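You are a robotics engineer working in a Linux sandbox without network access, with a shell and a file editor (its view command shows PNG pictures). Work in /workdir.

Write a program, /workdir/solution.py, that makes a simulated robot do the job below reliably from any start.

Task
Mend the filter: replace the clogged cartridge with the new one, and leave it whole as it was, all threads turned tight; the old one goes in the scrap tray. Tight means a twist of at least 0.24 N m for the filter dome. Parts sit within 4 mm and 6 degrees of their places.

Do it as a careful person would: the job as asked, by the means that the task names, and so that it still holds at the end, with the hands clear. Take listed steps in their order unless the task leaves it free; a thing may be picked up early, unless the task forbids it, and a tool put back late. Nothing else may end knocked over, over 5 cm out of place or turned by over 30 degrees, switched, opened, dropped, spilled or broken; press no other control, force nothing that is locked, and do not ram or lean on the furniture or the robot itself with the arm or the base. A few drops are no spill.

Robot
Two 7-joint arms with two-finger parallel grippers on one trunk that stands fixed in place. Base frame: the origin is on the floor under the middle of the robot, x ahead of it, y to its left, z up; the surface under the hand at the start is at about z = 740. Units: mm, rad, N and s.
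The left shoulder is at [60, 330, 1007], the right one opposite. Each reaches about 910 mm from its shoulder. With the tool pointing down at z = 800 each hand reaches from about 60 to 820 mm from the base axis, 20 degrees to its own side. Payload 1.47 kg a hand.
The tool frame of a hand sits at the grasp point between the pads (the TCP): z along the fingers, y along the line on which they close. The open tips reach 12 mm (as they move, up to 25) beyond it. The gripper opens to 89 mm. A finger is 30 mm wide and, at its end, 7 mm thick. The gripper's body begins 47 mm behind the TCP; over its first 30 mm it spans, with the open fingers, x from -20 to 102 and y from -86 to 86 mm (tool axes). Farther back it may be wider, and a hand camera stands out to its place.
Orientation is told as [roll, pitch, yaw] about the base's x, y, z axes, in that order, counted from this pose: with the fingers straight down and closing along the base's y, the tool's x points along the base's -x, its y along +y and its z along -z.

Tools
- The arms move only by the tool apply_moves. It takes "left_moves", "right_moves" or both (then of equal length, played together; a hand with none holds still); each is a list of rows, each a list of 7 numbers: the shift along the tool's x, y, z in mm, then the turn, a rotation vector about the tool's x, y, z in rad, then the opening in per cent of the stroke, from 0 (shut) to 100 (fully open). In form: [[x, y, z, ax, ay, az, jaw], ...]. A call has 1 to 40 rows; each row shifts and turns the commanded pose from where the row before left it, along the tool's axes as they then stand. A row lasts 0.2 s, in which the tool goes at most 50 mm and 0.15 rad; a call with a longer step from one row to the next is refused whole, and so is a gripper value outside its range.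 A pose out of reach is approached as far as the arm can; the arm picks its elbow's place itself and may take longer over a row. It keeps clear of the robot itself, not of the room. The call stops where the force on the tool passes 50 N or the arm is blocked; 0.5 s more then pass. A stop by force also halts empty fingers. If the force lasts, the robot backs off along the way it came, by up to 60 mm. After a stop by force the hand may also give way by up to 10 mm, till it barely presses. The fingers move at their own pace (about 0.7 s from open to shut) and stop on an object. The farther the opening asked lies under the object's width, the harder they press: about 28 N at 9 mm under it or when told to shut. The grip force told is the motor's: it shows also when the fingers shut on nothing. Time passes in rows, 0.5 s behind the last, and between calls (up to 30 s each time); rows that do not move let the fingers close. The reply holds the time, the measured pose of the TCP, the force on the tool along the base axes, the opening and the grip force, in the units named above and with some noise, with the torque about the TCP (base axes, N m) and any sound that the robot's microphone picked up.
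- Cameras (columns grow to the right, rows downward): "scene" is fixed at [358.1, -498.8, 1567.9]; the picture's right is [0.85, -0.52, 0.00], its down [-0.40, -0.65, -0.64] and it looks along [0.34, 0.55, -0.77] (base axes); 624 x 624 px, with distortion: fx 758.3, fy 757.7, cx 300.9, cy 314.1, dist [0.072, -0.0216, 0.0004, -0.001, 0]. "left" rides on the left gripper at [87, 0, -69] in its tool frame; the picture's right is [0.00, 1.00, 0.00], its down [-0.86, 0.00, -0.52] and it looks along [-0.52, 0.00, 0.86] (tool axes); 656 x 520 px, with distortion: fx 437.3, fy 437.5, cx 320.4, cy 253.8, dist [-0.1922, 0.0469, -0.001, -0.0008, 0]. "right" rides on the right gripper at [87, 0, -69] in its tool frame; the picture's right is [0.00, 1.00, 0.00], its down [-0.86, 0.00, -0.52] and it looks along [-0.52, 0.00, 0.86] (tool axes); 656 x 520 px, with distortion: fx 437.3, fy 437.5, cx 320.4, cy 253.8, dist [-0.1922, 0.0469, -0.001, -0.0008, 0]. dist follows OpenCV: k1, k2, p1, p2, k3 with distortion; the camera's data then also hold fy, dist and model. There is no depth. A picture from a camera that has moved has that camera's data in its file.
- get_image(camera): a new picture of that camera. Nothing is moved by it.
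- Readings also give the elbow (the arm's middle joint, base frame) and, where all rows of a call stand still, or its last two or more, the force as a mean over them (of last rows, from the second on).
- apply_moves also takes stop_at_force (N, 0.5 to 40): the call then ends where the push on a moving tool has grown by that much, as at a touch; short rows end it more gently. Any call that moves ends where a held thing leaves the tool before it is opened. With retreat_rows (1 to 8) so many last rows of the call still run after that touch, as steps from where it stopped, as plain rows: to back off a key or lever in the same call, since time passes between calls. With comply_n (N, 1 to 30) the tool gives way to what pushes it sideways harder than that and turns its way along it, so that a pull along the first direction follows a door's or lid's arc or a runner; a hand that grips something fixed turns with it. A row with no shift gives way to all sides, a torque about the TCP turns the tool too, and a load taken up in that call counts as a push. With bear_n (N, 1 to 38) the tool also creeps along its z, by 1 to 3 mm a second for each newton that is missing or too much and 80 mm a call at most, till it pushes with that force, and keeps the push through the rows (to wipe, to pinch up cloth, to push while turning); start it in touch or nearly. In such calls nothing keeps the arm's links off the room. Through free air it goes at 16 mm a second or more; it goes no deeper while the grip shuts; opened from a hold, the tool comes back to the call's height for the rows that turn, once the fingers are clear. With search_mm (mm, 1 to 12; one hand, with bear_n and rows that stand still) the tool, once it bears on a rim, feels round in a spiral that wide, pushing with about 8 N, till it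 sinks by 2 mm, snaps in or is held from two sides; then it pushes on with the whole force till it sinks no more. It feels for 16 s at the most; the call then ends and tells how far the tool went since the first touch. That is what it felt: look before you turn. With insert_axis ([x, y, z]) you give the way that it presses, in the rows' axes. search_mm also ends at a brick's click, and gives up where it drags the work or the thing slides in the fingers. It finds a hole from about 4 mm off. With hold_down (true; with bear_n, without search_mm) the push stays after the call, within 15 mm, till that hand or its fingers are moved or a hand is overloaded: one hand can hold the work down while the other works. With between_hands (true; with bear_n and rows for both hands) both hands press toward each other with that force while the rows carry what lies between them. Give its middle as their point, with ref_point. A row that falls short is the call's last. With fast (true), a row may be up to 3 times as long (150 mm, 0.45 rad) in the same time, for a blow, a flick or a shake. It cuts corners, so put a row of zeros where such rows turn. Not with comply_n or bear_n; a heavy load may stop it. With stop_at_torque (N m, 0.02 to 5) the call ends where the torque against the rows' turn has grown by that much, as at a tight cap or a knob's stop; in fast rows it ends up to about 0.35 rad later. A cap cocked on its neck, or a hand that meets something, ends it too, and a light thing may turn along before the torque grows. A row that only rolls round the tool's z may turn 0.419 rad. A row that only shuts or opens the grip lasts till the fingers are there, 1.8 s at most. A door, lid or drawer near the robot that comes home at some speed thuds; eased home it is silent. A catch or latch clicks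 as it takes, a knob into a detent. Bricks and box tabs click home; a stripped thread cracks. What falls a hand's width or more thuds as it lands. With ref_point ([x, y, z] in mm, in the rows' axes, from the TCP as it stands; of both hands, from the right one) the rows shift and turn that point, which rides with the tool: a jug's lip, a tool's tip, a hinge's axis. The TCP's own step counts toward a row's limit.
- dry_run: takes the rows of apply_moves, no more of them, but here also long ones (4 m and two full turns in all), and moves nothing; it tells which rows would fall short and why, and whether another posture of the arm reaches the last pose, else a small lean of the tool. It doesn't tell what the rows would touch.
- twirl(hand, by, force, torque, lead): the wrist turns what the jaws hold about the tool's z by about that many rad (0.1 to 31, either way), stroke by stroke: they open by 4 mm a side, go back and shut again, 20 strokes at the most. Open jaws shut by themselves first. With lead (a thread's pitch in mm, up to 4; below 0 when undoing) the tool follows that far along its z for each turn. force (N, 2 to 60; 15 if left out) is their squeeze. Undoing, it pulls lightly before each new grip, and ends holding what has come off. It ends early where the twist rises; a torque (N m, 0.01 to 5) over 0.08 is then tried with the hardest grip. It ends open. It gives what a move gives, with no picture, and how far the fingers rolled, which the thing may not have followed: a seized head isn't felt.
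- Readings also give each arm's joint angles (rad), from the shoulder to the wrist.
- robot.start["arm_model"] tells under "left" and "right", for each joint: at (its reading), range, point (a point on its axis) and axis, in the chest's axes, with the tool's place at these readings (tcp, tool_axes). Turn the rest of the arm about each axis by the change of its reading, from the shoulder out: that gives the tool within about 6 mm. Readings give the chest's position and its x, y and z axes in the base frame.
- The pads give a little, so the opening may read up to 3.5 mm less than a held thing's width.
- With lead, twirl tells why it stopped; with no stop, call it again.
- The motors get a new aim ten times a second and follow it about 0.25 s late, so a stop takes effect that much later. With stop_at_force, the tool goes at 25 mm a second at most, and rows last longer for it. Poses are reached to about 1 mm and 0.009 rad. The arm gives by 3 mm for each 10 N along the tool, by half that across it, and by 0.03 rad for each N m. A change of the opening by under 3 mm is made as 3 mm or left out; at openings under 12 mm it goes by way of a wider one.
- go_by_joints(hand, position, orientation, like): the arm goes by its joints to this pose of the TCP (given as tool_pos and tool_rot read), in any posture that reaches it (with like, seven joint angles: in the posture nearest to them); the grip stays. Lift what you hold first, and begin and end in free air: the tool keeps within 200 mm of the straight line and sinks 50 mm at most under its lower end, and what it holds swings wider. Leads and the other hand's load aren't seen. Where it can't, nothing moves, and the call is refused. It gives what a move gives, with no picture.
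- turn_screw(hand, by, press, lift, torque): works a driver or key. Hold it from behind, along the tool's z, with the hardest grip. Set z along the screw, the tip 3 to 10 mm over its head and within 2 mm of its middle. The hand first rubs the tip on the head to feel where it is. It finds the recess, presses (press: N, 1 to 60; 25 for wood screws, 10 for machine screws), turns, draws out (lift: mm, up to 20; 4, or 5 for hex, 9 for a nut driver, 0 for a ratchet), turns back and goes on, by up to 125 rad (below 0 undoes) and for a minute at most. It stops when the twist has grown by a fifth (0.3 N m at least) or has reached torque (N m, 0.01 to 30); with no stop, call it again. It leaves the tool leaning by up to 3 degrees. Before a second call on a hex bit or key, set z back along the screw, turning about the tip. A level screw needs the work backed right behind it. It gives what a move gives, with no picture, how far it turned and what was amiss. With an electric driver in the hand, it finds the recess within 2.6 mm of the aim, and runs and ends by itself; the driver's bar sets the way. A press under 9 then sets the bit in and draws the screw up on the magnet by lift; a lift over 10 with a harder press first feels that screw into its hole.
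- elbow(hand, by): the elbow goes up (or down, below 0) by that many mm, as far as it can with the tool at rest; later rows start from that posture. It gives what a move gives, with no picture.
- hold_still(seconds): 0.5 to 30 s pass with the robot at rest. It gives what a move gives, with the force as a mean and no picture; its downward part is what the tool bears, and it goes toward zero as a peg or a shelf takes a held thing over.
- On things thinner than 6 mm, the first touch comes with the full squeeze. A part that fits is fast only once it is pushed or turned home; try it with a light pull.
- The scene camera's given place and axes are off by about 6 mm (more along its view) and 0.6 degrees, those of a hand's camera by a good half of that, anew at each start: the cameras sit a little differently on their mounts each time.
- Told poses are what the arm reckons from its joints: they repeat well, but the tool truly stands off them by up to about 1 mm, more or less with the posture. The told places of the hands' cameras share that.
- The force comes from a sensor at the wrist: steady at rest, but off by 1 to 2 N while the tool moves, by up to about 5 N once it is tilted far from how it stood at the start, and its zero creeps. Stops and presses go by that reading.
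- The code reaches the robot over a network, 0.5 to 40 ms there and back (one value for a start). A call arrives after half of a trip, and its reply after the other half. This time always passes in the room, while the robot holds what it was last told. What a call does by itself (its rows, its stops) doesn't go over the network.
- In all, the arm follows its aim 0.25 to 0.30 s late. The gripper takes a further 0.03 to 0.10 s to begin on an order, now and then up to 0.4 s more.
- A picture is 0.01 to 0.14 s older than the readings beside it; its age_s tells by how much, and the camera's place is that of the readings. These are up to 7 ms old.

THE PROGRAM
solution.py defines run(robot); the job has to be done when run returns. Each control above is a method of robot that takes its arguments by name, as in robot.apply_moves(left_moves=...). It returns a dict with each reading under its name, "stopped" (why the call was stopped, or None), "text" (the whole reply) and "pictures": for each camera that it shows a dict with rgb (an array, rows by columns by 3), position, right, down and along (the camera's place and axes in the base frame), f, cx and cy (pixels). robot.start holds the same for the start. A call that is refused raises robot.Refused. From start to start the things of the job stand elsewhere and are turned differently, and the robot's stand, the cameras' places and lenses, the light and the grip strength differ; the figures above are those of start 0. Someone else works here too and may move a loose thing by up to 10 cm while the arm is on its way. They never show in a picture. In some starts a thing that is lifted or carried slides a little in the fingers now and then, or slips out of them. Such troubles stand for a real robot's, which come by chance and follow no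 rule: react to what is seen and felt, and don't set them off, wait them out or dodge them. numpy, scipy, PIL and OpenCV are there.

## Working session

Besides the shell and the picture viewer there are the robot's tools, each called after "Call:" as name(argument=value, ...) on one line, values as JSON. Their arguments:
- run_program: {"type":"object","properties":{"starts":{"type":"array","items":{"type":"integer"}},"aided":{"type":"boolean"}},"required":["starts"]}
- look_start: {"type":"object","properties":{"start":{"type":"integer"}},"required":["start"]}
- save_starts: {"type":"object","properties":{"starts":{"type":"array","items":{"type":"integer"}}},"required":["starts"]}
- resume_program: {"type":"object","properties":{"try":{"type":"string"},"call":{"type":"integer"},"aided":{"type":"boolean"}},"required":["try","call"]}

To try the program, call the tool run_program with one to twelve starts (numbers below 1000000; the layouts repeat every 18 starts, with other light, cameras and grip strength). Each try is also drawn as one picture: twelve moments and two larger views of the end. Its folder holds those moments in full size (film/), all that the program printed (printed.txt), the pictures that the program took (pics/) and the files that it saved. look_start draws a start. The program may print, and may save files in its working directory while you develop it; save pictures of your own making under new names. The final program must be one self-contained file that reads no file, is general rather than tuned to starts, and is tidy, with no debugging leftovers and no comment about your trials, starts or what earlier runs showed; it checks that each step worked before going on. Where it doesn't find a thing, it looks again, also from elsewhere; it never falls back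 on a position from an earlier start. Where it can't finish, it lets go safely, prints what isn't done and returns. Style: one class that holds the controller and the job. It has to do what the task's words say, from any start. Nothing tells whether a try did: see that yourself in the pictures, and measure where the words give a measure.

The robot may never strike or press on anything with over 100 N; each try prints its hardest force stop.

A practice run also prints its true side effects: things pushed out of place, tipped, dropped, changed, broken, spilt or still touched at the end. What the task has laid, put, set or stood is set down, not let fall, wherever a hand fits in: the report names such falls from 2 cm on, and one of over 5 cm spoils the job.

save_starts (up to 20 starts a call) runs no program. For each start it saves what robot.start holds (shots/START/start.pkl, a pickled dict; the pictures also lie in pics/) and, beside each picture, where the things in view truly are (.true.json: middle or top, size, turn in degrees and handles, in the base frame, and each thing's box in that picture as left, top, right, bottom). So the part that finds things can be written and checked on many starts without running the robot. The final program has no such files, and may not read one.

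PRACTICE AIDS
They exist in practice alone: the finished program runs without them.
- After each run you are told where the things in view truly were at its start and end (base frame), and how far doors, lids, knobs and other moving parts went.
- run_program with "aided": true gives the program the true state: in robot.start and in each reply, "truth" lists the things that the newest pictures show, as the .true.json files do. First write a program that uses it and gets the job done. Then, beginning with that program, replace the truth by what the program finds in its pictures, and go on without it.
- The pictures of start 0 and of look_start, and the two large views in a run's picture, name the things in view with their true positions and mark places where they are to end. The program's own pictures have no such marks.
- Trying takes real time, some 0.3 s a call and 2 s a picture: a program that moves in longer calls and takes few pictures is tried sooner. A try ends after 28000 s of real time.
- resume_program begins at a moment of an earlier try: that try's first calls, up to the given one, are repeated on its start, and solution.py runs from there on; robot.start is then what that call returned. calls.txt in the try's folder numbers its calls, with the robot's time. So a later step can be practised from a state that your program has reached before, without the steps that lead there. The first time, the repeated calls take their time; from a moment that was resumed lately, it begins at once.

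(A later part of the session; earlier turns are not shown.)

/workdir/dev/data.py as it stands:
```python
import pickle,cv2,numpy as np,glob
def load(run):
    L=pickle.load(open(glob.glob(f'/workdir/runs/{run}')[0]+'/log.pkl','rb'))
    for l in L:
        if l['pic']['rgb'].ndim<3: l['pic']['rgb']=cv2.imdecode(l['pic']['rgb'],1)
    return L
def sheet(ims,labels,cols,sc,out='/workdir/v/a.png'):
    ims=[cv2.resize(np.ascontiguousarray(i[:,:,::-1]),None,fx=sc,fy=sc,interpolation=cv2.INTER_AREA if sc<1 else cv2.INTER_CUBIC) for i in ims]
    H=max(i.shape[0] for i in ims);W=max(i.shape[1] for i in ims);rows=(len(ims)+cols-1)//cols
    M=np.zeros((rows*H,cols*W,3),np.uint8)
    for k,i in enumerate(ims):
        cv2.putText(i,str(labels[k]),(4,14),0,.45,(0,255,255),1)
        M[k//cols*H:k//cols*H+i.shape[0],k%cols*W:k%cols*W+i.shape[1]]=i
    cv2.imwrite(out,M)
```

```bash
cd /workdir; sed -n 451,950p dev/job.py
```

```text
        tour = [np.array([x, middle + y, TABLE]) for y in (0, 280, -280) for x in (420, 600)]
        hints = [self.last_seen[name]] if name in self.last_seen else []
        if not self.surveyed:
            yield self.first_views
        for point in hints + tour:
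            self.use(self.hand_for(point), point)
            yield [self.look_from(np.r_[point[:2] - [40, 0], 1020]), self.look("scene")]

    def measure(self, name, rough, rests, hand):
        """Look closely at what may be the thing; if it is, note its pose and give the views."""
        point = middle_of(name, rough)
        known, low = dict(self.where), self.low.copy()
        try:
            self.update(name, rough)
            self.use(hand or self.hand_for(point), point)
            views = self.inspect(name)
        finally:
            self.where, self.low = known, low
        poses = self.candidates(views, name, rests, span(GRID, point) < 120)
        if self.hand not in self.mounts:
            poses = self.calibrate(views, name, poses)
        pose, score = best_fit(views, name, poses, self.others(name))
        if score < 0.27:
            return None
        pose = self.settled(name, pose)
        refined = track(views, name, pose, self.others(name))
        self.update(name, pose if refined is None else self.settled(name, refined))
        return views

    def locate(self, name, rests=None, hand=None):
        """Search for a thing and measure it from close by; gives the close views, or None if it isn't found."""
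        rests = rests or self.rests(name)
        allowed = np.any([self.reaches(one, GRID, 770) for one in SIDES if hand in (one, None)], 0)
        for wide in self.lookouts(name):
            for _ in range(2):
                rough, score = max((best_fit([view], name, self.candidates([view], name, rests, allowed), self.others(name))
                                    for view in wide), key=lambda item: item[1])
                if score < 0.15:
                    break
                views = self.measure(name, rough, rests, hand)
                if views:
                    return views
                allowed &= span(GRID, carry(rough, MARKS[name][0] * UP)) > 45
        return None

    def check(self, name):
        """Make sure of a thing's place with a close look, and search for it if it isn't there."""
        if name == "stopper" and name not in self.where and "cage" in self.where:
            self.where[name] = self.where["cage"] @ frame(85 * UP)
        if self.covered(name):
            return
        if name in self.where:
            point = middle_of(name, self.where[name])
            self.use(self.hand_for(point), point)
            self.look_from(point + (150 if name in FLAT else 100) * UP)
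            if self.sees(name):
                return
            self.last_seen[name] = point
            if name not in FLAT:
                self.forget(name)
        self.locate(name)

    # ---- The state of the filter

    def on_axis(self, name):
        return ({name, "base"} <= set(self.where) and tilt_of(self.where[name]) < 0.35
                and span(self.where[name][:3, 3], self.where["base"][:3, 3]) < 12)

    def covered(self, name):
        return self.on_axis(name) and any(self.on_axis(cover) for cover in COVERS.get(name, ()))

    def done(self, name):
        """Whether the part is where it belongs; the dome once it has entered its thread."""
        if name not in self.where:
            return False
        pose = self.where[name]
        if name == "old cartridge":
            inside = carry(np.linalg.inv(self.where["tray"]), middle_of(name, pose))
            return bool((np.abs(inside[:2]) < [60, 50]).all() and lowest(name, pose) < TABLE + 10)
        top = THREAD_START + 1.9 if name == "dome" else SEATS[name] + 2.5
        return self.on_axis(name) and tilt_of(pose) < 0.12 and pose[2, 3] < top

    def in_the_way(self, name):
        if name not in self.where or name in self.riders("cage"):
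            return False
        return span(middle_of(name, self.where[name]), self.where["base"][:3, 3]) < 70

    # ---- Handling

    def grasps(self, name):
        """Ways to take the part: aim, width, and a cost for the regrips that it leads to and for a shallow hold."""
        ends = [np.eye(4)] + [frame(height_of(name) * UP, turn([np.pi, 0, 0]))] * (name in TWINS)
        for pose in (self.where[name] @ end for end in ends):
            tilt, heading = tilt_of(pose), np.arctan2(pose[1, 2], pose[0, 2])
            if np.sin(tilt) < 0.08:
                sides = [(yaw, np.pi * (tilt > 1)) for yaw in self.yaws(pose[:3, 3])]
            else:
                sides = [(heading + k * np.pi, tilt if k % 2 else -tilt) for k in range(-3, 4)]
            for yaw, slant in sides:
                for pitch in (-slant, *np.linspace(PITCHES[0], 0.3, 7)):
                    angle = slant + pitch
                    way = 0 if angle == 0 else 1 if 0.85 < abs(angle) < 1.9 else 2 if 2.3 < angle < 2.9 else None
                    if way is None or not PITCHES[0] <= pitch < 0.8 or way == 2 and name in TWINS:
                        continue
                    height, width = GRIPS[name][way]
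                    aim = aim_of(frame(carry(pose, height * UP), turn(yaw * UP) @ turn([0, pitch, 0]) @ DOWN), yaw)
                    tips = carry(pose_of(aim), hand_outline(width))[:, 2].min()
                    back = max(0, lowest(name, pose) + 2 - tips) / np.cos(pitch)
                    regrips = (way > 0) + (not PITCHES[0] < angle < PITCHES[1])
                    yield backed(aim, back), width, 60 * regrips + back + 20 * max(0, min(angle, 1.4) - 1.15)

    def reach_for(self, name, aim, width):
        """Bring the open fingers round the part, checking on the way that it is still there."""
        local = carry(np.linalg.inv(self.where[name]), aim[:3])
        for stage in (backed(aim, 45), aim):
            if stage is aim:
                self.gaps[self.hand] = min(OPEN, width + 20)
                if self.feel_to(self.leaned(np.r_[carry(self.where[name], local), aim[3:]]), force=6, step=8) > 6:
                    raise RuntimeError(f"the fingers met something on the way to the {name}")
            else:
                self.travel(stage)
            self.look()
            if self.on_axis(name):
                self.sees("base")
            if not self.sees(name) and stage is not aim:
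                raise RuntimeError(f"the {name} is not where it was")
        self.trim(np.zeros(3), carry(self.where[name], local))

    def grasp(self, name):
        """Take hold of the part; gives its pose in the tool's frame and its width."""
        aims, widths, costs = zip(*self.grasps(name))
        terrain = self.terrain(without=name)
        clashes = [max(0, -self.headroom([aim], hand_outline(width + 20), terrain)[0])
                   for aim, width in zip(aims, widths)]
        best = self.choose(aims, np.add(costs, 4 * np.array(clashes)))
        self.reach_for(name, aims[best], widths[best])
        self.set_gap(0)
        if abs(self.reading("finger_gap") - widths[best]) > 5:
            raise RuntimeError(f"the fingers missed the {name}")
        if name in TWINS and pitch_in(np.linalg.inv(self.tool()) @ self.where[name]) < -0.8:
            self.where[name] = self.where[name] @ frame(height_of(name) * UP, turn([np.pi, 0, 0]))
        grip = np.linalg.inv(self.tool()) @ self.where[name]
        axis = unit(grip[:3, 2] * [1, 0, 1])
        return frame(grip[:3, 3] * [1, 0, 1], np.transpose([np.cross([0, 1, 0], axis), [0, 1, 0], axis])), widths[best]

    def unscrew(self):
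        for _ in range(4):
            stop = self.command("twirl", hand=self.hand, by=-25.0, force=20, torque=0.8, lead=-THREAD_PITCH)
            if "come off" in stop:
                return
        raise RuntimeError("the dome does not come off its thread")

    def check_grip(self):
        """Measure the held part's pose in the hand, in case it has slid or turned; gives True if it is seen."""
        self.look()
        name, tool = self.held, self.tool()
        if not self.sees(name):
            poses = [frame(-slid * UP) @ tool @ frame([0, 0, 0], turn([0, angle, 0])) @ self.grip
                     for slid in range(0, 43, 6) for angle in np.arange(-0.9, 0.91, 0.15)]
            rough, score = best_fit([self.view], name, poses, self.others(name))
            pose = track([self.view], name, rough, self.others(name)) if score else None
            if pose is None:
                return False
            self.update(name, pose)
        self.grip = np.linalg.inv(tool) @ self.where[name]
        return True

    def held_well(self):
        """Whether the part hangs straight and deep enough in the fingers to be put in its place."""
        if self.held == "stopper":
            return can_stand(self.grip)
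        return abs(pitch_in(self.grip)) < 0.25 and self.grip[2, 3] < height_of(self.held) + 14

    def note_drop(self):
        """Forget the part that fell. If it was the cage, the fingers may have caught the stopper in it."""
        caught = "stopper" in self.riders(self.held) and abs(self.reading("finger_gap") - 27) < 4
        self.update(self.held, self.tool() @ self.grip)
        self.forget(self.held)
        self.held = None
        self.robot.hold_still(seconds=4)
        if caught:
            self.look()
            poses = [self.tool() @ frame(depth * UP, DOWN) for depth in (18, 27, 36, 45)]
            pose, score = best_fit([self.view], "stopper", poses, [])
            self.held, self.width = "stopper", 27
            self.grip = np.linalg.inv(self.tool()) @ (pose if score > 0.3 else poses[2])
            self.update("stopper", self.tool() @ self.grip)

    def fetch(self, name, hand="left"):
        """Pick the part up; gives True if this hand now holds it fit for use. If not, it is parked for a new grip."""
        point = middle_of(name, self.where[name])
        self.use(self.hand_for(point, hand), point)
        threaded = name == "dome" and self.done(name)
        self.tight = False
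        grip, width = self.grasp(name)
        if threaded:
            self.unscrew()
        self.held, self.grip, self.width = name, grip, width
        if self.feel_to(shifted(self.aim, 12 * UP), force=7, step=4) > 4:
            self.held = None
            raise RuntimeError(f"the {name} is stuck")
        self.travel(shifted(self.aim, 10 * UP), step=14)
        self.check_grip()
        if self.hand != hand or not self.held_well():
            self.park(hand)
        return self.held is not None

    def placing(self, point, yaw):
        """The aim that stands the held part on the point, or lays it there if it is held the wrong way up."""
        swing = swing_to(DOWN @ self.grip[:3, 2])
        if not can_stand(self.grip):
            swing -= unit(swing) * np.pi / 2
        rotation = turn(yaw * UP) @ turn(-swing) @ DOWN
        part = frame([0, 0, 0], rotation) @ self.grip
        return aim_of(frame(point - np.r_[middle_of(self.held, part)[:2], lowest(self.held, part)], rotation), yaw)

    def bring(self, points, costs):
        """Carry the held part to over the best of the points, and give that point."""
        options = [(point, yaw, cost) for point, cost in zip(points, costs) for yaw in self.yaws(point)]
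        aims = [self.placing(point, yaw) for point, yaw, _ in options]
        clashes = -np.minimum(self.headroom(aims, hand_outline(self.width + 20), self.terrain()), 0)
        best = self.choose(aims, [cost + 4 * clash for (_, _, cost), clash in zip(options, clashes)])
        self.travel(aims[best])
        return options[best][0]

    def set_down(self, point):
        goal = self.leaned(self.placing(point, self.aim[5]))
        self.move(np.r_[goal[:2], self.aim[2], goal[3:]])
        for force in (3, 4):
            self.feel_to(shifted(goal, -8 * UP), force)
            if carry(self.tool(), self.outline())[:, 2].min() < point[2] + 6:
                return self.release()
        self.votes[0, span(GRID, point) < 30] += 100
        raise RuntimeError(f"something is in the way under the {self.held}")

    def back_off(self):
        self.set_gap(max(self.gaps[self.hand], self.reading("finger_gap") + 20))
        self.move(self.leaned(backed(self.aim, 45)), step=15)
        self.set_gap(OPEN)

    def release(self):
        """Let go, back off and see that the part stays."""
        name = self.held
        self.update(name, self.settled(name, self.tool() @ self.grip))
        self.held = None
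        self.back_off()
        self.look()
        self.doubted += [one for one in (name, *self.riders(name)) if not self.sees(one)]

    def park(self, next_hand="left"):
        """Set the held part on a free spot of the table that the next hand to take it can reach."""
        room = depth_of(self.terrain() <= TABLE)
        here = carry(self.tool(), self.grip[:3, 3])
        cost = 0.1 * span(GRID, here) + 1.5 * np.maximum(0, 100 - room) + 0.5 * np.maximum(0, 380 - GRID[..., 0])
        for hand in (self.hand, next_hand):
            cost += 500 * ~self.reaches(hand, GRID, 610)
        points, costs = [], []
        for _ in range(4):
            cell = np.unravel_index(np.argmin(cost), cost.shape)
            points.append(np.r_[GRID[cell], TABLE])
            costs.append(cost[cell])
            cost[span(GRID, points[-1]) < 80] = np.inf
        point = self.bring(points, costs)
        self.check_grip()
        self.set_down(point)

    # ---- The steps of the job

    def survey(self):
        """Find the tray, the filter and the new cartridge; the first two also serve to calibrate the hands' cameras."""
        if not self.first_views:
            self.first_views = [self.view_of(*item) for item in self.robot.start["pictures"].items()]
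            self.chart(self.first_views)
        for name, hand, support in (("tray", "right", TABLE), ("dome", "left", SEATS["dome"]), ("base", "left", TABLE),
                                    ("new cartridge", "left", TABLE + 4)):
            if name in self.where:
                continue
            views = self.locate(name, [(0, support, self.unknown() < 90)], hand)
            if views is None:
                raise RuntimeError(f"the {name} is not to be seen")
            self.chart(views)
            if name == "dome":
                axis = self.where[name][:3, 3]
                self.last_seen["base"] = axis
                poses = self.candidates(views, "base", [(0, TABLE, True)], span(GRID, axis) < 6)
                pose, score = best_fit(views, "base", poses, self.others("base"))
                if score > 0.27:
                    self.update("base", pose)
        self.low |= span(GRID, self.where["new cartridge"][:3, 3]) < 75
        for name in ("old cartridge", "cage", "stopper"):
            self.where[name] = frame(np.r_[self.where["dome"][:2, 3], SEATS[name]])
        self.surveyed = True

    def clear_away(self, name):
        if self.fetch(name):
            self.park()

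    def scrap(self, name):
        if self.fetch(name, "right"):
            self.bring([carry(self.where["tray"], 4 * UP)], [0])
            self.check_grip()
            self.confirm("tray")
            self.set_down(carry(self.where["tray"], 4 * UP))

    def mount(self, name):
        """Fetch the part and lower it over each of its rims, trying a little aside where it catches."""
        if not self.fetch(name):
            return
        rims = RIMS[name]
        self.bring([carry(self.where[rims[0][0]], rims[0][1] * UP)], [0])
        if not (self.check_grip() and self.held_well()):
            raise RuntimeError(f"the {name} has moved in the fingers")
        self.confirm("base")
        if rims[0][0] != "base":
            self.sees(rims[0][0])
        points = [carry(self.where[owner], height * UP) for owner, height in rims]
        for rim, bottom in zip(points, [point[2] + 5 for point in points[1:]] + [SEATS[name] - 4]):
            for nudge in NUDGES:
                above = rim + np.r_[nudge, 6]
                if self.feel_to(self.leaned(self.placing(above, self.aim[5])), force=5, step=6) > 4:
                    raise RuntimeError(f"the {name} met something on its way in")
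                self.trim(self.grip[:3, 3], above)
                self.feel_to(shifted(self.aim, (bottom - above[2]) * UP))
                if carry(self.tool(), self.grip[:3, 3])[2] < rim[2] - 1.8:
                    break
            else:
                raise RuntimeError(f"the {name} does not go in")
        self.release()

    def twist(self):
        return self.reading("ft_torque")[2]

    def run_down(self):
        """Screw the dome down in long strokes; gives True once it meets its seat."""
        idle, yaw = self.reading("wrist_force")[2], self.aim[5]
        stroke = np.array([0, 0, -4 * THREAD_PITCH / (2 * np.pi), 0, 0, -4])
        for _ in range(6):
            self.set_gap(0)
            seated = self.move(self.aim + stroke, angle=0.1, stop_at_torque=0.12)
            blocked = self.reading("wrist_force")[2] - idle > 6
            self.set_gap(GRIPS["dome"][0][1] + 16)
            self.move(np.r_[self.aim[:5], yaw])
            if seated or blocked:
                break
        return seated

    def nip_up(self):
        """Turn on in small steps till the twist is enough or grows no more; gives the highest twist."""
        idle, twists = self.twist(), [0, 0, 0]
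        self.set_gap(0)
        while twists[-1] < TWIST and len(twists) < 20 and (twists[-1] < 0.1 or twists[-1] > twists[-3] + 0.01):
            self.move(self.aim - [0, 0, 0, 0, 0, 0.04])
            twists.append(self.twist() - idle)
        return max(twists)

    def tighten(self):
        knob = carry(self.where["dome"], GRIPS["dome"][0][0] * UP)
        self.use("left", knob)
        self.reach_for("dome", np.r_[knob, 0, 0, self.yaw_at(knob, 4.6)], GRIPS["dome"][0][1])
        twist = self.nip_up() if self.run_down() else 0
        self.update("dome", frame(self.tool()[:3, 3] - GRIPS["dome"][0][0] * UP))
        self.back_off()
        self.look()
        self.sees("base")
        self.confirm("dome")
        self.tight = twist > 0.28 and self.where["dome"][2, 3] < SEATS["dome"] + 2
        if not self.tight:
            raise RuntimeError("the dome is not screwed tight")

    def next_step(self):
        """The step that the state of things calls for, with its arguments; None when the job is done."""
        if not self.surveyed:
            return self.survey,
        if self.doubted:
            return self.check, self.doubted.pop(0)
        order = list(SEATS)
        due = next((name for name in order if not self.done(name)), None)
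        if due is None:
            return None if self.tight else (self.tighten,)
        for name in reversed(order[order.index(due) + 1:]):
            if self.in_the_way(name):
                return self.clear_away, name
        if due not in self.where:
            self.failures += 2
            return self.check, due
        return self.scrap if due == "old cartridge" else self.mount, due

    def recover(self):
        """Empty the hand, take it up, and have all things that may have moved looked at again."""
        for _ in range(3):
            try:
                if self.held:
                    self.move(self.leaned(shifted(self.aim, 10 * UP)))
                    self.park()
            except (RuntimeError, self.robot.Refused) as problem:
                print("Could not set the part aside:", problem)
        if self.held:
            self.feel_to(np.r_[self.aim[:2], TABLE, self.aim[3:]])
            self.release()
        if self.gaps[self.hand] < OPEN:
            self.back_off()
        if self.surveyed:
            scrapping = ["old cartridge", "tray"] * (not self.done("old cartridge"))
            self.doubted = ["base", "dome", "cage", "stopper", "new cartridge", *scrapping]

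    def withdraw(self):
        for self.hand in SIDES:
            if self.aim[2] < 1000 or self.hand == "left":
                rest = np.array([430, self.aim[1] + 60 * SIDES[self.hand], 1050])
                self.travel(np.r_[rest, 0, 0, self.yaw_at(rest, 0.8)])

    def work(self):
        troubled = False
        for _ in range(150):
            try:
                if troubled:
                    self.recover()
                    troubled = False
                step = self.next_step() if self.failures < 14 else None
                if step is None:
                    break
                step[0](*step[1:])
            except (RuntimeError, self.robot.Refused) as problem:
                print("Trouble:", problem)
                self.failures += 1
                troubled = self.failures < 17
        try:
            self.withdraw()
        except (RuntimeError, self.robot.Refused) as problem:
            print("Could not withdraw:", problem)
        undone = [f"the {name} is not in its place" for name in SEATS if not self.done(name)]
        undone += ["the dome is not tight"] * (not self.tight)
        print("Not done: " + "; ".join(undone) if undone else "The filter is mended.")


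def run(robot):
    FilterMender(robot).work()
```

```bash
cd /workdir; cat dev/devtail.py dev/build.py dev/rep.sh; cat dev/show.py; ls; ls tries 2>/dev/null | tail -30
```

```text
# ======== dev only ========
import pickle, time, traceback, os
DEV = __DEV__
NM = {'dome': 'filter dome', 'cage': 'cartridge cage', 'stopper': 'sealing stopper', 'old cartridge': 'clogged cartridge', 'new cartridge': 'new cartridge', 'tray': 'scrap tray', 'base': 'water filter'}
class Spy:
    def __init__(s, robot):
        s.r = robot; s.start = robot.start; s.Refused = robot.Refused; s.n = 0; s.truth = {}; s.seen = set(); s.t = 0
    def __getattr__(s, k):
        def f(**kw):
            rep = getattr(s.r, k)(**kw); s.n += 1; s.t = rep.get('t', s.t)
            if k == 'get_image':
                s.seen = set()
                for t in rep.get('truth') or []: s.truth[t['name']] = t; s.seen.add(t['name'])
            x = [l for l in rep['text'].split('\n') if not l.startswith(('left_', 'right_', 'chest', 't:', 'left joints', 'right joints', 'every row', 'stops so', 'hardest press')) and 'changed by as much' not in l and k != 'get_image']
            if x: print('      [%d %s]' % (s.n, k), ' | '.join(x)[:260])
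            return rep
        return f
_track, _best_fit = track, best_fit
LAST = {}
def track(views, name, pose, others):
    global fit
    f0 = fit; shares = []
    def f(*a, **k):
        r = f0(*a, **k); shares.append(r[1]); return r
    fit = f
    try: r = _track(views, name, pose, others)
    finally: fit = f0
    LAST['share'] = 'sh %.2f/%.2f ag %.2f' % (max(shares[:4]), max(shares), agreement(views, name, pose if r is None else r))
    return r
def best_fit(views, name, poses, others):
    t = time.time(); p, q = _best_fit(views, name, poses, others)
    print('    best_fit', name, len(views), 'views', len(poses), 'poses', 'q %.2f' % q, None if p is None else (middle_of(name, p).round().tolist(), round(np.degrees(tilt_of(p)))), '%.1fs' % (time.time() - t))
    return p, q
def r1(x): return np.round(x, 1).tolist()
class Dev(FilterMender):
    def __init__(s, robot):
        super().__init__(robot); s.log = []; s.step = ''; s.drops = list(DEV.get('drops', {}).get(DEV.get('key', lambda st: 0)(robot.start), [])); s.states = {}
    def say(s, *a): print('%4d %5.0f' % (s.robot.n, s.robot.t), *a)
    def err(s, name):
        t = s.robot.truth.get(NM[name])
        if NM[name] not in s.robot.seen or name not in s.where: return ''
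        p = s.where[name]
        m = carry(p, np.array([46.2, 8.5, 70])) if name == 'base' else middle_of(name, p)
        return 'ERR %s tilt %d/%d' % (r1(m - t['centre']), round(np.degrees(tilt_of(p))), t['tilt'])
    def look(s, camera=None):
        v = super().look(camera); c = camera or s.hand; p = dict(s.readings['pictures'][c]); p['rgb'] = cv2.imencode('.png', p['rgb'])[1]
        s.log.append(dict(tag=s.step, n=s.robot.n, cam=c, pic=p, tool=None if c == 'scene' else s.tool(), gap=float(s.reading('finger_gap')), mount=s.mounts.get(c), wood=s.woods[c], where=dict(s.where), held=s.held, truth={k: s.robot.truth[k] for k in s.robot.seen}))
        return v
    def sees(s, name):
        b = s.where[name]; ok = super().sees(name); s.log[-1].setdefault('sees', []).append((name, b, ok, s.where[name]))
        s.say('  pic%d sees' % (len(s.log) - 1), name, ok, LAST['share'], 'at', r1(s.where[name][:3, 3]), 'tilt %.1f' % np.degrees(tilt_of(s.where[name])), 'moved', r1((s.where[name] - b)[:3, 3]), s.err(name)); return ok
    def locate(s, name, *a):
        s.say(' locate', name); r = super().locate(name, *a)
        s.say(' located', name, r is not None, 'pic%d' % (len(s.log) - 1), r1(s.where[name][:3, 3]) if name in s.where else None, s.err(name)); return r
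    def calibrate(s, *a):
        r = super().calibrate(*a); m = s.mounts.get(s.hand); s.say(' calibrate', s.hand, None if m is None else (r1(m[:3, 3]), Rotation.from_matrix(m[:3, :3]).as_rotvec().round(4).tolist())); return r
    def feel_to(s, goal, *a, **k):
        r = super().feel_to(goal, *a, **k)
        s.say('  feel', r1(s.aim[:3]), 'short %.1f' % r, 'F', s.reading('wrist_force').tolist(), 'foot %s' % r1(carry(s.tool(), s.grip[:3, 3])) if s.held else ''); return r
    def travel(s, goal, **k):
        if s.held and s.drops and s.drops[0][0] == s.step and span(s.aim, goal) > 60:
            _, frac, dz, kick = s.drops.pop(0); s.say('DEV DROP', s.held)
            mid = s.aim + (goal - s.aim) * frac; mid[2] = max(s.aim[2], goal[2]) * 0 + TABLE + dz - carry(pose_of(np.r_[0, 0, 0, mid[3:]]), s.grip[:3, 3])[2]; mid[3:5] += kick
            super().travel(mid); s.gaps[s.hand] = OPEN; s.command('apply_moves', **{s.hand + '_moves': [[0, 0, 0, 0, 0, 0, 100]] * 3}); s.gaps[s.hand] = 0; s.move(s.aim)
        try: super().travel(goal, **k)
        finally:
            if DEV.get('verbose'): s.say('  travel', s.hand, np.round(s.aim, 2).tolist(), 'goal z %.0f' % goal[2], 'elbow', s.reading('elbow').round().tolist(), 'q7 %.1f' % s.reading('joint angles')[6])
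    def command(s, control, **k):
        want = s.aim.copy()
        try: return super().command(control, **k)
        finally:
            m = s.measured_aim(s.hand); d = m - want
            if s.step in DEV.get('trace', ()) or np.abs(d[:3]).max() > 9 and 'stop_at_force' not in k or np.abs(d[3:]).max() > .05:
                s.say('    cmd', control, 'at', np.round(m, 2).tolist(), 'miss', np.round(d, 3).tolist(), 'F', s.reading('wrist_force').tolist(), 'T', s.reading('ft_torque').tolist(), 'gap', s.reading('finger_gap'), 'elbow', s.reading('elbow').round().tolist())
    def set_gap(s, gap):
        super().set_gap(gap)
        if gap == 0: s.say('  shut', s.reading('finger_gap'), np.round(s.aim, 2).tolist(), 'F', s.reading('wrist_force').tolist())
    def twist(s):
        t = super().twist(); s.say('  twist', t, np.round(s.aim, 2).tolist(), 'F', s.reading('wrist_force').tolist()); return t
    def snapshot(s):
        s.states[s.robot.n] = pickle.dumps({k: v for k, v in s.__dict__.items() if k not in ('robot', 'log', 'view', 'readings', 'states', 'drops', 'first_views')})
    def next_step(s):
        s.snapshot(); st = super().next_step()
        s.step = 'end' if st is None else ' '.join([st[0].__name__, *st[1:]]); s.say('STEP', s.step)
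        if s.step == DEV.get('until'): return None
        return st
    def recover(s):
        s.step = 'recover'; s.say('RECOVER'); super().recover()
def run(robot):
    j = Dev(Spy(robot)); t = time.time()
    if DEV.get('resume'):
        name, n = DEV['resume']; j.__dict__.update(pickle.loads(pickle.load(open('/workdir/runs/%s/states.pkl' % name, 'rb'))[n])); j.robot.n = n
    try: j.work()
    except Exception: print('CRASH', traceback.format_exc())
    finally:
        pickle.dump(j.log, open('log.pkl', 'wb')); pickle.dump(j.states, open('states.pkl', 'wb'))
        print('real %.0f s cpu %.0f' % (time.time() - t, time.process_time())); print(' ' * 3000)
import sys
d='/workdir/dev/'
s=open(d+'vis.py').read()+'\n\n'+open(d+'job.py').read()
if len(sys.argv)>1: s+=open(d+'devtail.py').read().replace('__DEV__',sys.argv[1])
compile(s,'solution.py','exec'); open('/workdir/solution.py','w').write(s)
#!/bin/bash
# brief report of a run number
for d in /workdir/runs/$1_start*; do echo "== $(basename $d)"; grep -E "Trouble|Could not|mended|Not done|CRASH|Error|False|real|DROP|heard|cmd.*miss.*XX|\[[0-9]+ (apply|dry|twirl)" $d/printed.txt | grep -v -E "push on the tool|torque grew|come off its" | cut -c1-${2:-190}; grep STEP $d/printed.txt | awk '{s=$1":"$4; for(i=5;i<=NF;i++) s=s" "$i; printf "%s, ", s} END {print ""}' | sed 's/cartridge/c/g; s/clear_away/clr/g'; grep "  twist" $d/printed.txt | awk '{printf "%s ", $4} END {print ""}'; done
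import sys
from data import *
from vis import *
import t1
run=sys.argv[1]; idx=[int(a) for a in sys.argv[2].split(',')]; names=sys.argv[3].split(',') if len(sys.argv)>3 and sys.argv[3] else []
L=load(run); ims=[]
for i in idx:
    l=L[i]; im=l['pic']['rgb'].copy()
    if names:
        v=make_view(l['pic'],np.eye(4) if l['mount'] is None else l['mount'],l['wood'],*(() if l['tool'] is None else (l['tool'],l['gap'])))
        W=dict(l['where']); W.update({s[0]:s[3] for s in l.get('sees',[])})
        for n in names:
            if n in W: t1.draw(im,v,n,W[n],[(k,p) for k,p in W.items() if k!=n])
    ims.append(im)
cols=min(len(idx),3 if len(idx)<=6 or len(idx)==9 else 4)
sheet(ims,['%d %s n%d'%(i,L[i]['tag'],L[i]['n']) for i in idx],cols,float(sys.argv[4]) if len(sys.argv)>4 else min(1,1.9/cols))
dev
pics
runs
shots
solution.py
start0
v
```

```bash
cd /workdir; python3 dev/build.py "dict(verbose=1)"
```

```text
(no output)
```

Call:
run_program(starts=[46,48,50,51,52,53], aided=true)

```text
start 46: the program ran to its end; ended at 446 s after 192 calls; force stops 0; side effects: none; picture: runs/022_start46/film.png
truly, at the start (base frame, mm): water filter middle [570.0, 23.0, 810.0], turned -98.0 degrees; new cartridge middle [608.0, 265.0, 794.0], turned 112.0 degrees; cartridge cage middle [568.0, 70.0, 816.0], turned -98.0 degrees; sealing stopper middle [568.0, 70.0, 865.0], turned -98.0 degrees; filter dome middle [568.0, 70.0, 841.0], turned -98.0 degrees; clogged cartridge middle [568.0, 70.0, 814.0], turned -98.0 degrees; scrap top [648.0, -257.0, 744.0], turned -91.0 degrees; steel dish middle [608.0, 265.0, 745.0], turned -68.0 degrees; teal t-shirt middle [629.0, 533.0, 781.0], its own corners (two of the hem, then the upper outer ends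) [[694.0, 533.0, 746.0], [633.0, 531.0, 746.0], [595.0, 627.0, 746.0], [680.0, 452.0, 746.0]], the middle of its top edge [554.0, 562.0, 751.0], 18% lying open
truly, at the end (base frame, mm): water filter middle [570.0, 24.0, 810.0], turned -98.0 degrees; new cartridge middle [569.0, 71.0, 814.0], turned 91.0 degrees; cartridge cage middle [568.0, 71.0, 816.0], turned -98.0 degrees; sealing stopper middle [568.0, 71.0, 865.0], turned -98.0 degrees; filter dome middle [568.0, 71.0, 841.0], turned 90.0 degrees; clogged cartridge middle [647.0, -257.0, 794.0], turned -130.0 degrees; scrap top [648.0, -257.0, 744.0], turned -91.0 degrees; bottom letter boxes door middle [547.0, -606.0, 1070.0], turned to 0.0 degrees (shut 0.0, open 105.0); network plug middle [566.0, -438.0, 746.0], turned 90.0 degrees; network plug middle [566.0, -482.0, 746.0], turned 90.0 degrees; power plug middle [568.0, -538.0, 745.0], turned 90.0 degrees; scrap tray middle [648.0, -257.0, 760.0], turned -91.0 degrees; power plug middle [568.0, -582.0, 745.0], turned 90.0 degrees; blue network lead middle [698.0, -460.0, 743.0]; steel dish middle [608.0, 265.0, 745.0], turned -68.0 degrees; black power lead middle [698.0, -560.0, 742.0]
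truly, parts that move: bottom letter boxes door turns from 0 (shut) to 105 (open) degrees: 0 at the start, 0 to 0 on the way, 0 at the end

start 48: the program ran to its end; ended at 458 s after 194 calls; force stops 0; side effects: none; picture: runs/022_start48/film.png
truly, at the start (base frame, mm): water filter middle [524.0, 28.0, 810.0], turned -86.0 degrees; new cartridge middle [617.0, 332.0, 794.0], turned 88.0 degrees; cartridge cage middle [512.0, 74.0, 816.0], turned -86.0 degrees; filter dome middle [512.0, 74.0, 841.0], turned -86.0 degrees; clogged cartridge middle [512.0, 74.0, 814.0], turned -86.0 degrees; scrap top [623.0, -263.0, 744.0], turned -79.0 degrees; steel dish middle [617.0, 332.0, 745.0], turned -92.0 degrees; scrap tray middle [623.0, -263.0, 760.0], turned -79.0 degrees
truly, at the end (base frame, mm): water filter middle [524.0, 28.0, 810.0], turned -86.0 degrees; new cartridge middle [512.0, 74.0, 814.0], turned 58.0 degrees; cartridge cage middle [511.0, 74.0, 816.0], turned -85.0 degrees; filter dome middle [512.0, 74.0, 841.0], turned 104.0 degrees; clogged cartridge middle [625.0, -264.0, 794.0], turned -121.0 degrees; scrap top [623.0, -263.0, 744.0], turned -79.0 degrees; bottom letter boxes door middle [547.0, -556.0, 1070.0], turned to 0.0 degrees (shut 0.0, open 105.0); network plug middle [566.0, -432.0, 746.0], turned 90.0 degrees; network plug middle [566.0, -388.0, 746.0], turned 90.0 degrees; power plug middle [568.0, -488.0, 745.0], turned 90.0 degrees; power plug middle [568.0, -532.0, 745.0], turned 90.0 degrees; scrap tray middle [623.0, -263.0, 760.0], turned -79.0 degrees; blue network lead middle [698.0, -410.0, 743.0]; black power lead middle [698.0, -510.0, 742.0]
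truly, parts that move: bottom letter boxes door turns from 0 (shut) to 105 (open) degrees: 0 at the start, 0 to 0 on the way, 0 at the end

start 50: the program ran to its end; ended at 611 s after 282 calls; force stops 0; side effects: none; picture: runs/022_start50/film.png
truly, at the start (base frame, mm): water filter middle [691.0, 67.0, 810.0], turned -94.0 degrees; new cartridge middle [697.0, 292.0, 794.0], turned 78.0 degrees; cartridge cage middle [686.0, 114.0, 816.0], turned -94.0 degrees; sealing stopper middle [686.0, 114.0, 865.0], turned -94.0 degrees; filter dome middle [686.0, 114.0, 841.0], turned -94.0 degrees; clogged cartridge middle [686.0, 114.0, 814.0], turned -94.0 degrees; scrap top [722.0, -229.0, 744.0], turned -93.0 degrees
truly, at the end (base frame, mm): water filter middle [691.0, 67.0, 810.0], turned -94.0 degrees; new cartridge middle [687.0, 114.0, 814.0], turned 63.0 degrees; cartridge cage middle [687.0, 114.0, 816.0], turned -95.0 degrees; filter dome middle [686.0, 114.0, 841.0], turned 94.0 degrees; clogged cartridge middle [723.0, -230.0, 794.0], turned -160.0 degrees; scrap top [722.0, -229.0, 744.0], turned -93.0 degrees; network plug middle [616.0, -388.0, 746.0], turned 90.0 degrees; network plug middle [616.0, -432.0, 746.0], turned 90.0 degrees; power plug middle [618.0, -488.0, 745.0], turned 90.0 degrees; power plug middle [618.0, -532.0, 745.0], turned 90.0 degrees; blue network lead middle [748.0, -410.0, 743.0]; scrap tray middle [722.0, -229.0, 760.0], turned -93.0 degrees; black power lead middle [748.0, -510.0, 742.0]; steel dish middle [697.0, 292.0, 745.0], turned -102.0 degrees

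start 51: the program ran to its end; ended at 476 s after 203 calls; force stops 0; side effects: none; picture: runs/022_start51/film.png
truly, at the start (base frame, mm): water filter middle [635.0, -3.0, 810.0], turned -142.0 degrees; new cartridge middle [683.0, 214.0, 794.0], turned 67.0 degrees; cartridge cage middle [666.0, 32.0, 816.0], turned -142.0 degrees; filter dome middle [666.0, 32.0, 841.0], turned -142.0 degrees; clogged cartridge middle [666.0, 32.0, 814.0], turned -142.0 degrees; scrap top [726.0, -272.0, 744.0], turned -99.0 degrees; scrap tray middle [726.0, -272.0, 760.0], turned -99.0 degrees
truly, at the end (base frame, mm): water filter middle [635.0, -2.0, 810.0], turned -143.0 degrees; new cartridge middle [666.0, 32.0, 814.0], turned 51.0 degrees; cartridge cage middle [666.0, 32.0, 816.0], turned -143.0 degrees; filter dome middle [666.0, 32.0, 841.0], turned 46.0 degrees; clogged cartridge middle [727.0, -271.0, 794.0], turned 165.0 degrees; scrap top [726.0, -272.0, 744.0], turned -99.0 degrees; network plug middle [666.0, -488.0, 746.0], turned 90.0 degrees; scrap tray middle [726.0, -272.0, 760.0], turned -99.0 degrees; network plug middle [666.0, -532.0, 746.0], turned 90.0 degrees; steel dish middle [683.0, 214.0, 745.0], turned -113.0 degrees; power plug middle [668.0, -588.0, 745.0], turned 90.0 degrees

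start 52: the program ran to its end; ended at 444 s after 188 calls; force stops 0; side effects: none; picture: runs/022_start52/film.png
truly, at the start (base frame, mm): water filter middle [597.0, -54.0, 810.0], turned -58.0 degrees; new cartridge middle [619.0, 299.0, 794.0], turned 67.0 degrees; cartridge cage middle [566.0, -19.0, 816.0], turned -58.0 degrees; filter dome middle [566.0, -19.0, 841.0], turned -58.0 degrees; clogged cartridge middle [566.0, -19.0, 814.0], turned -58.0 degrees; scrap top [565.0, -295.0, 744.0], turned -97.0 degrees; scrap tray middle [565.0, -295.0, 760.0], turned -97.0 degrees
truly, at the end (base frame, mm): water filter middle [598.0, -53.0, 810.0], turned -58.0 degrees; new cartridge middle [567.0, -19.0, 814.0], turned 36.0 degrees; cartridge cage middle [566.0, -19.0, 816.0], turned -58.0 degrees; filter dome middle [566.0, -19.0, 841.0], turned 131.0 degrees; clogged cartridge middle [567.0, -294.0, 794.0], turned -86.0 degrees; scrap top [565.0, -295.0, 744.0], turned -97.0 degrees; bottom letter boxes door middle [547.0, -606.0, 1070.0], turned to 0.0 degrees (shut 0.0, open 105.0); network plug middle [566.0, -438.0, 746.0], turned 90.0 degrees; network plug middle [566.0, -482.0, 746.0], turned 90.0 degrees; power plug middle [568.0, -538.0, 745.0], turned 90.0 degrees; scrap tray middle [565.0, -295.0, 760.0], turned -97.0 degrees; power plug middle [568.0, -582.0, 745.0], turned 90.0 degrees; blue network lead middle [698.0, -460.0, 743.0]; black power lead middle [698.0, -560.0, 742.0]; steel dish middle [619.0, 299.0, 745.0], turned -113.0 degrees
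truly, parts that move: bottom letter boxes door turns from 0 (shut) to 105 (open) degrees: 0 at the start, 0 to 0 on the way, 0 at the end

start 53: the program ran to its end; ended at 455 s after 190 calls; force stops 0; side effects: none; picture: runs/022_start53/film.png
truly, at the start (base frame, mm): water filter middle [596.0, -29.0, 810.0], turned -19.0 degrees; new cartridge middle [582.0, 233.0, 794.0], turned 127.0 degrees; cartridge cage middle [549.0, -22.0, 816.0], turned -19.0 degrees; filter dome middle [549.0, -22.0, 841.0], turned -19.0 degrees; clogged cartridge middle [549.0, -22.0, 814.0], turned -19.0 degrees; scrap top [601.0, -227.0, 744.0], turned -94.0 degrees; steel dish middle [582.0, 233.0, 745.0], turned -53.0 degrees
truly, at the end (base frame, mm): water filter middle [595.0, -30.0, 810.0], turned -19.0 degrees; new cartridge middle [550.0, -23.0, 814.0], turned 101.0 degrees; cartridge cage middle [549.0, -22.0, 816.0], turned -22.0 degrees; filter dome middle [549.0, -22.0, 841.0], turned 170.0 degrees; clogged cartridge middle [602.0, -226.0, 794.0], turned -45.0 degrees; scrap top [601.0, -227.0, 744.0], turned -94.0 degrees; bottom letter boxes door middle [547.0, -606.0, 1070.0], turned to 0.0 degrees (shut 0.0, open 105.0); network plug middle [566.0, -482.0, 746.0], turned 90.0 degrees; network plug middle [566.0, -438.0, 746.0], turned 90.0 degrees; power plug middle [568.0, -538.0, 745.0], turned 90.0 degrees; power plug middle [568.0, -582.0, 745.0], turned 90.0 degrees; blue network lead middle [698.0, -460.0, 743.0]; black power lead middle [698.0, -560.0, 742.0]; steel dish middle [582.0, 233.0, 745.0], turned -53.0 degrees; scrap tray middle [601.0, -227.0, 760.0], turned -94.0 degrees
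truly, parts that move: bottom letter boxes door turns from 0 (shut) to 105 (open) degrees: 0 at the start, 0 to 0 on the way, 0 at the end
```

```bash
cd /workdir; dev/rep.sh 022
```

```text
== 022_start46
The filter is mended.
real 612 s cpu 15
0:survey, 25:clr dome, 48:clr cage, 69:scrap old c, 91:mount new c, 112:mount cage, 134:mount dome, 158:tighten, 191:end, 
0.0 0.15 0.19 0.22 0.28 0.3 0.31 0.35 
== 022_start48
The filter is mended.
real 629 s cpu 16
0:survey, 26:clr dome, 49:clr cage, 67:scrap old c, 87:mount new c, 110:mount cage, 137:mount dome, 160:tighten, 193:end, 
-0.01 0.15 0.2 0.2 0.26 0.28 0.33 
== 022_start50
      [102 apply_moves] stopped in row 18 (right hand): the held thing left the tool; the commanded pose is now the measured one
Trouble: the old cartridge slipped out of the fingers
      [207 apply_moves] stopped in row 7 (left hand): the held thing left the tool; the commanded pose is now the measured one
Trouble: the dome slipped out of the fingers
The filter is mended.
real 784 s cpu 32
0:survey, 26:clr dome, 49:clr cage, 70:scrap old c, 89:scrap old c, 106:check base, 109:check dome, 111:check cage, 114:check stopper, 116:check new c, 118:check old c, 130:check tray, 132:scrap old c, 150:mount new c, 172:mount cage, 193:mount dome, 211:check base, 213:check dome, 224:check cage, 226:check stopper, 228:check new c, 228:mount dome, 249:tighten, 281:end, 
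-0.03 0.16 0.19 0.23 0.27 0.31 0.33 
== 022_start51
The filter is mended.
real 649 s cpu 17
0:survey, 25:clr dome, 46:clr cage, 65:scrap old c, 86:scrap old c, 105:mount new c, 130:mount cage, 152:mount dome, 171:tighten, 202:end, 
0.02 0.2 0.22 0.24 0.3 0.35 0.38 
== 022_start52
The filter is mended.
real 601 s cpu 16
0:survey, 25:clr dome, 48:clr cage, 67:scrap old c, 88:mount new c, 112:mount cage, 136:mount dome, 156:tighten, 187:end, 
0.0 0.18 0.2 0.23 0.29 0.32 0.36 
== 022_start53
The filter is mended.
real 632 s cpu 16
0:survey, 25:clr dome, 46:clr cage, 66:scrap old c, 86:mount new c, 108:mount cage, 132:mount dome, 156:tighten, 189:end, 
0.0 0.18 0.21 0.24 0.28 0.33 0.37 
```

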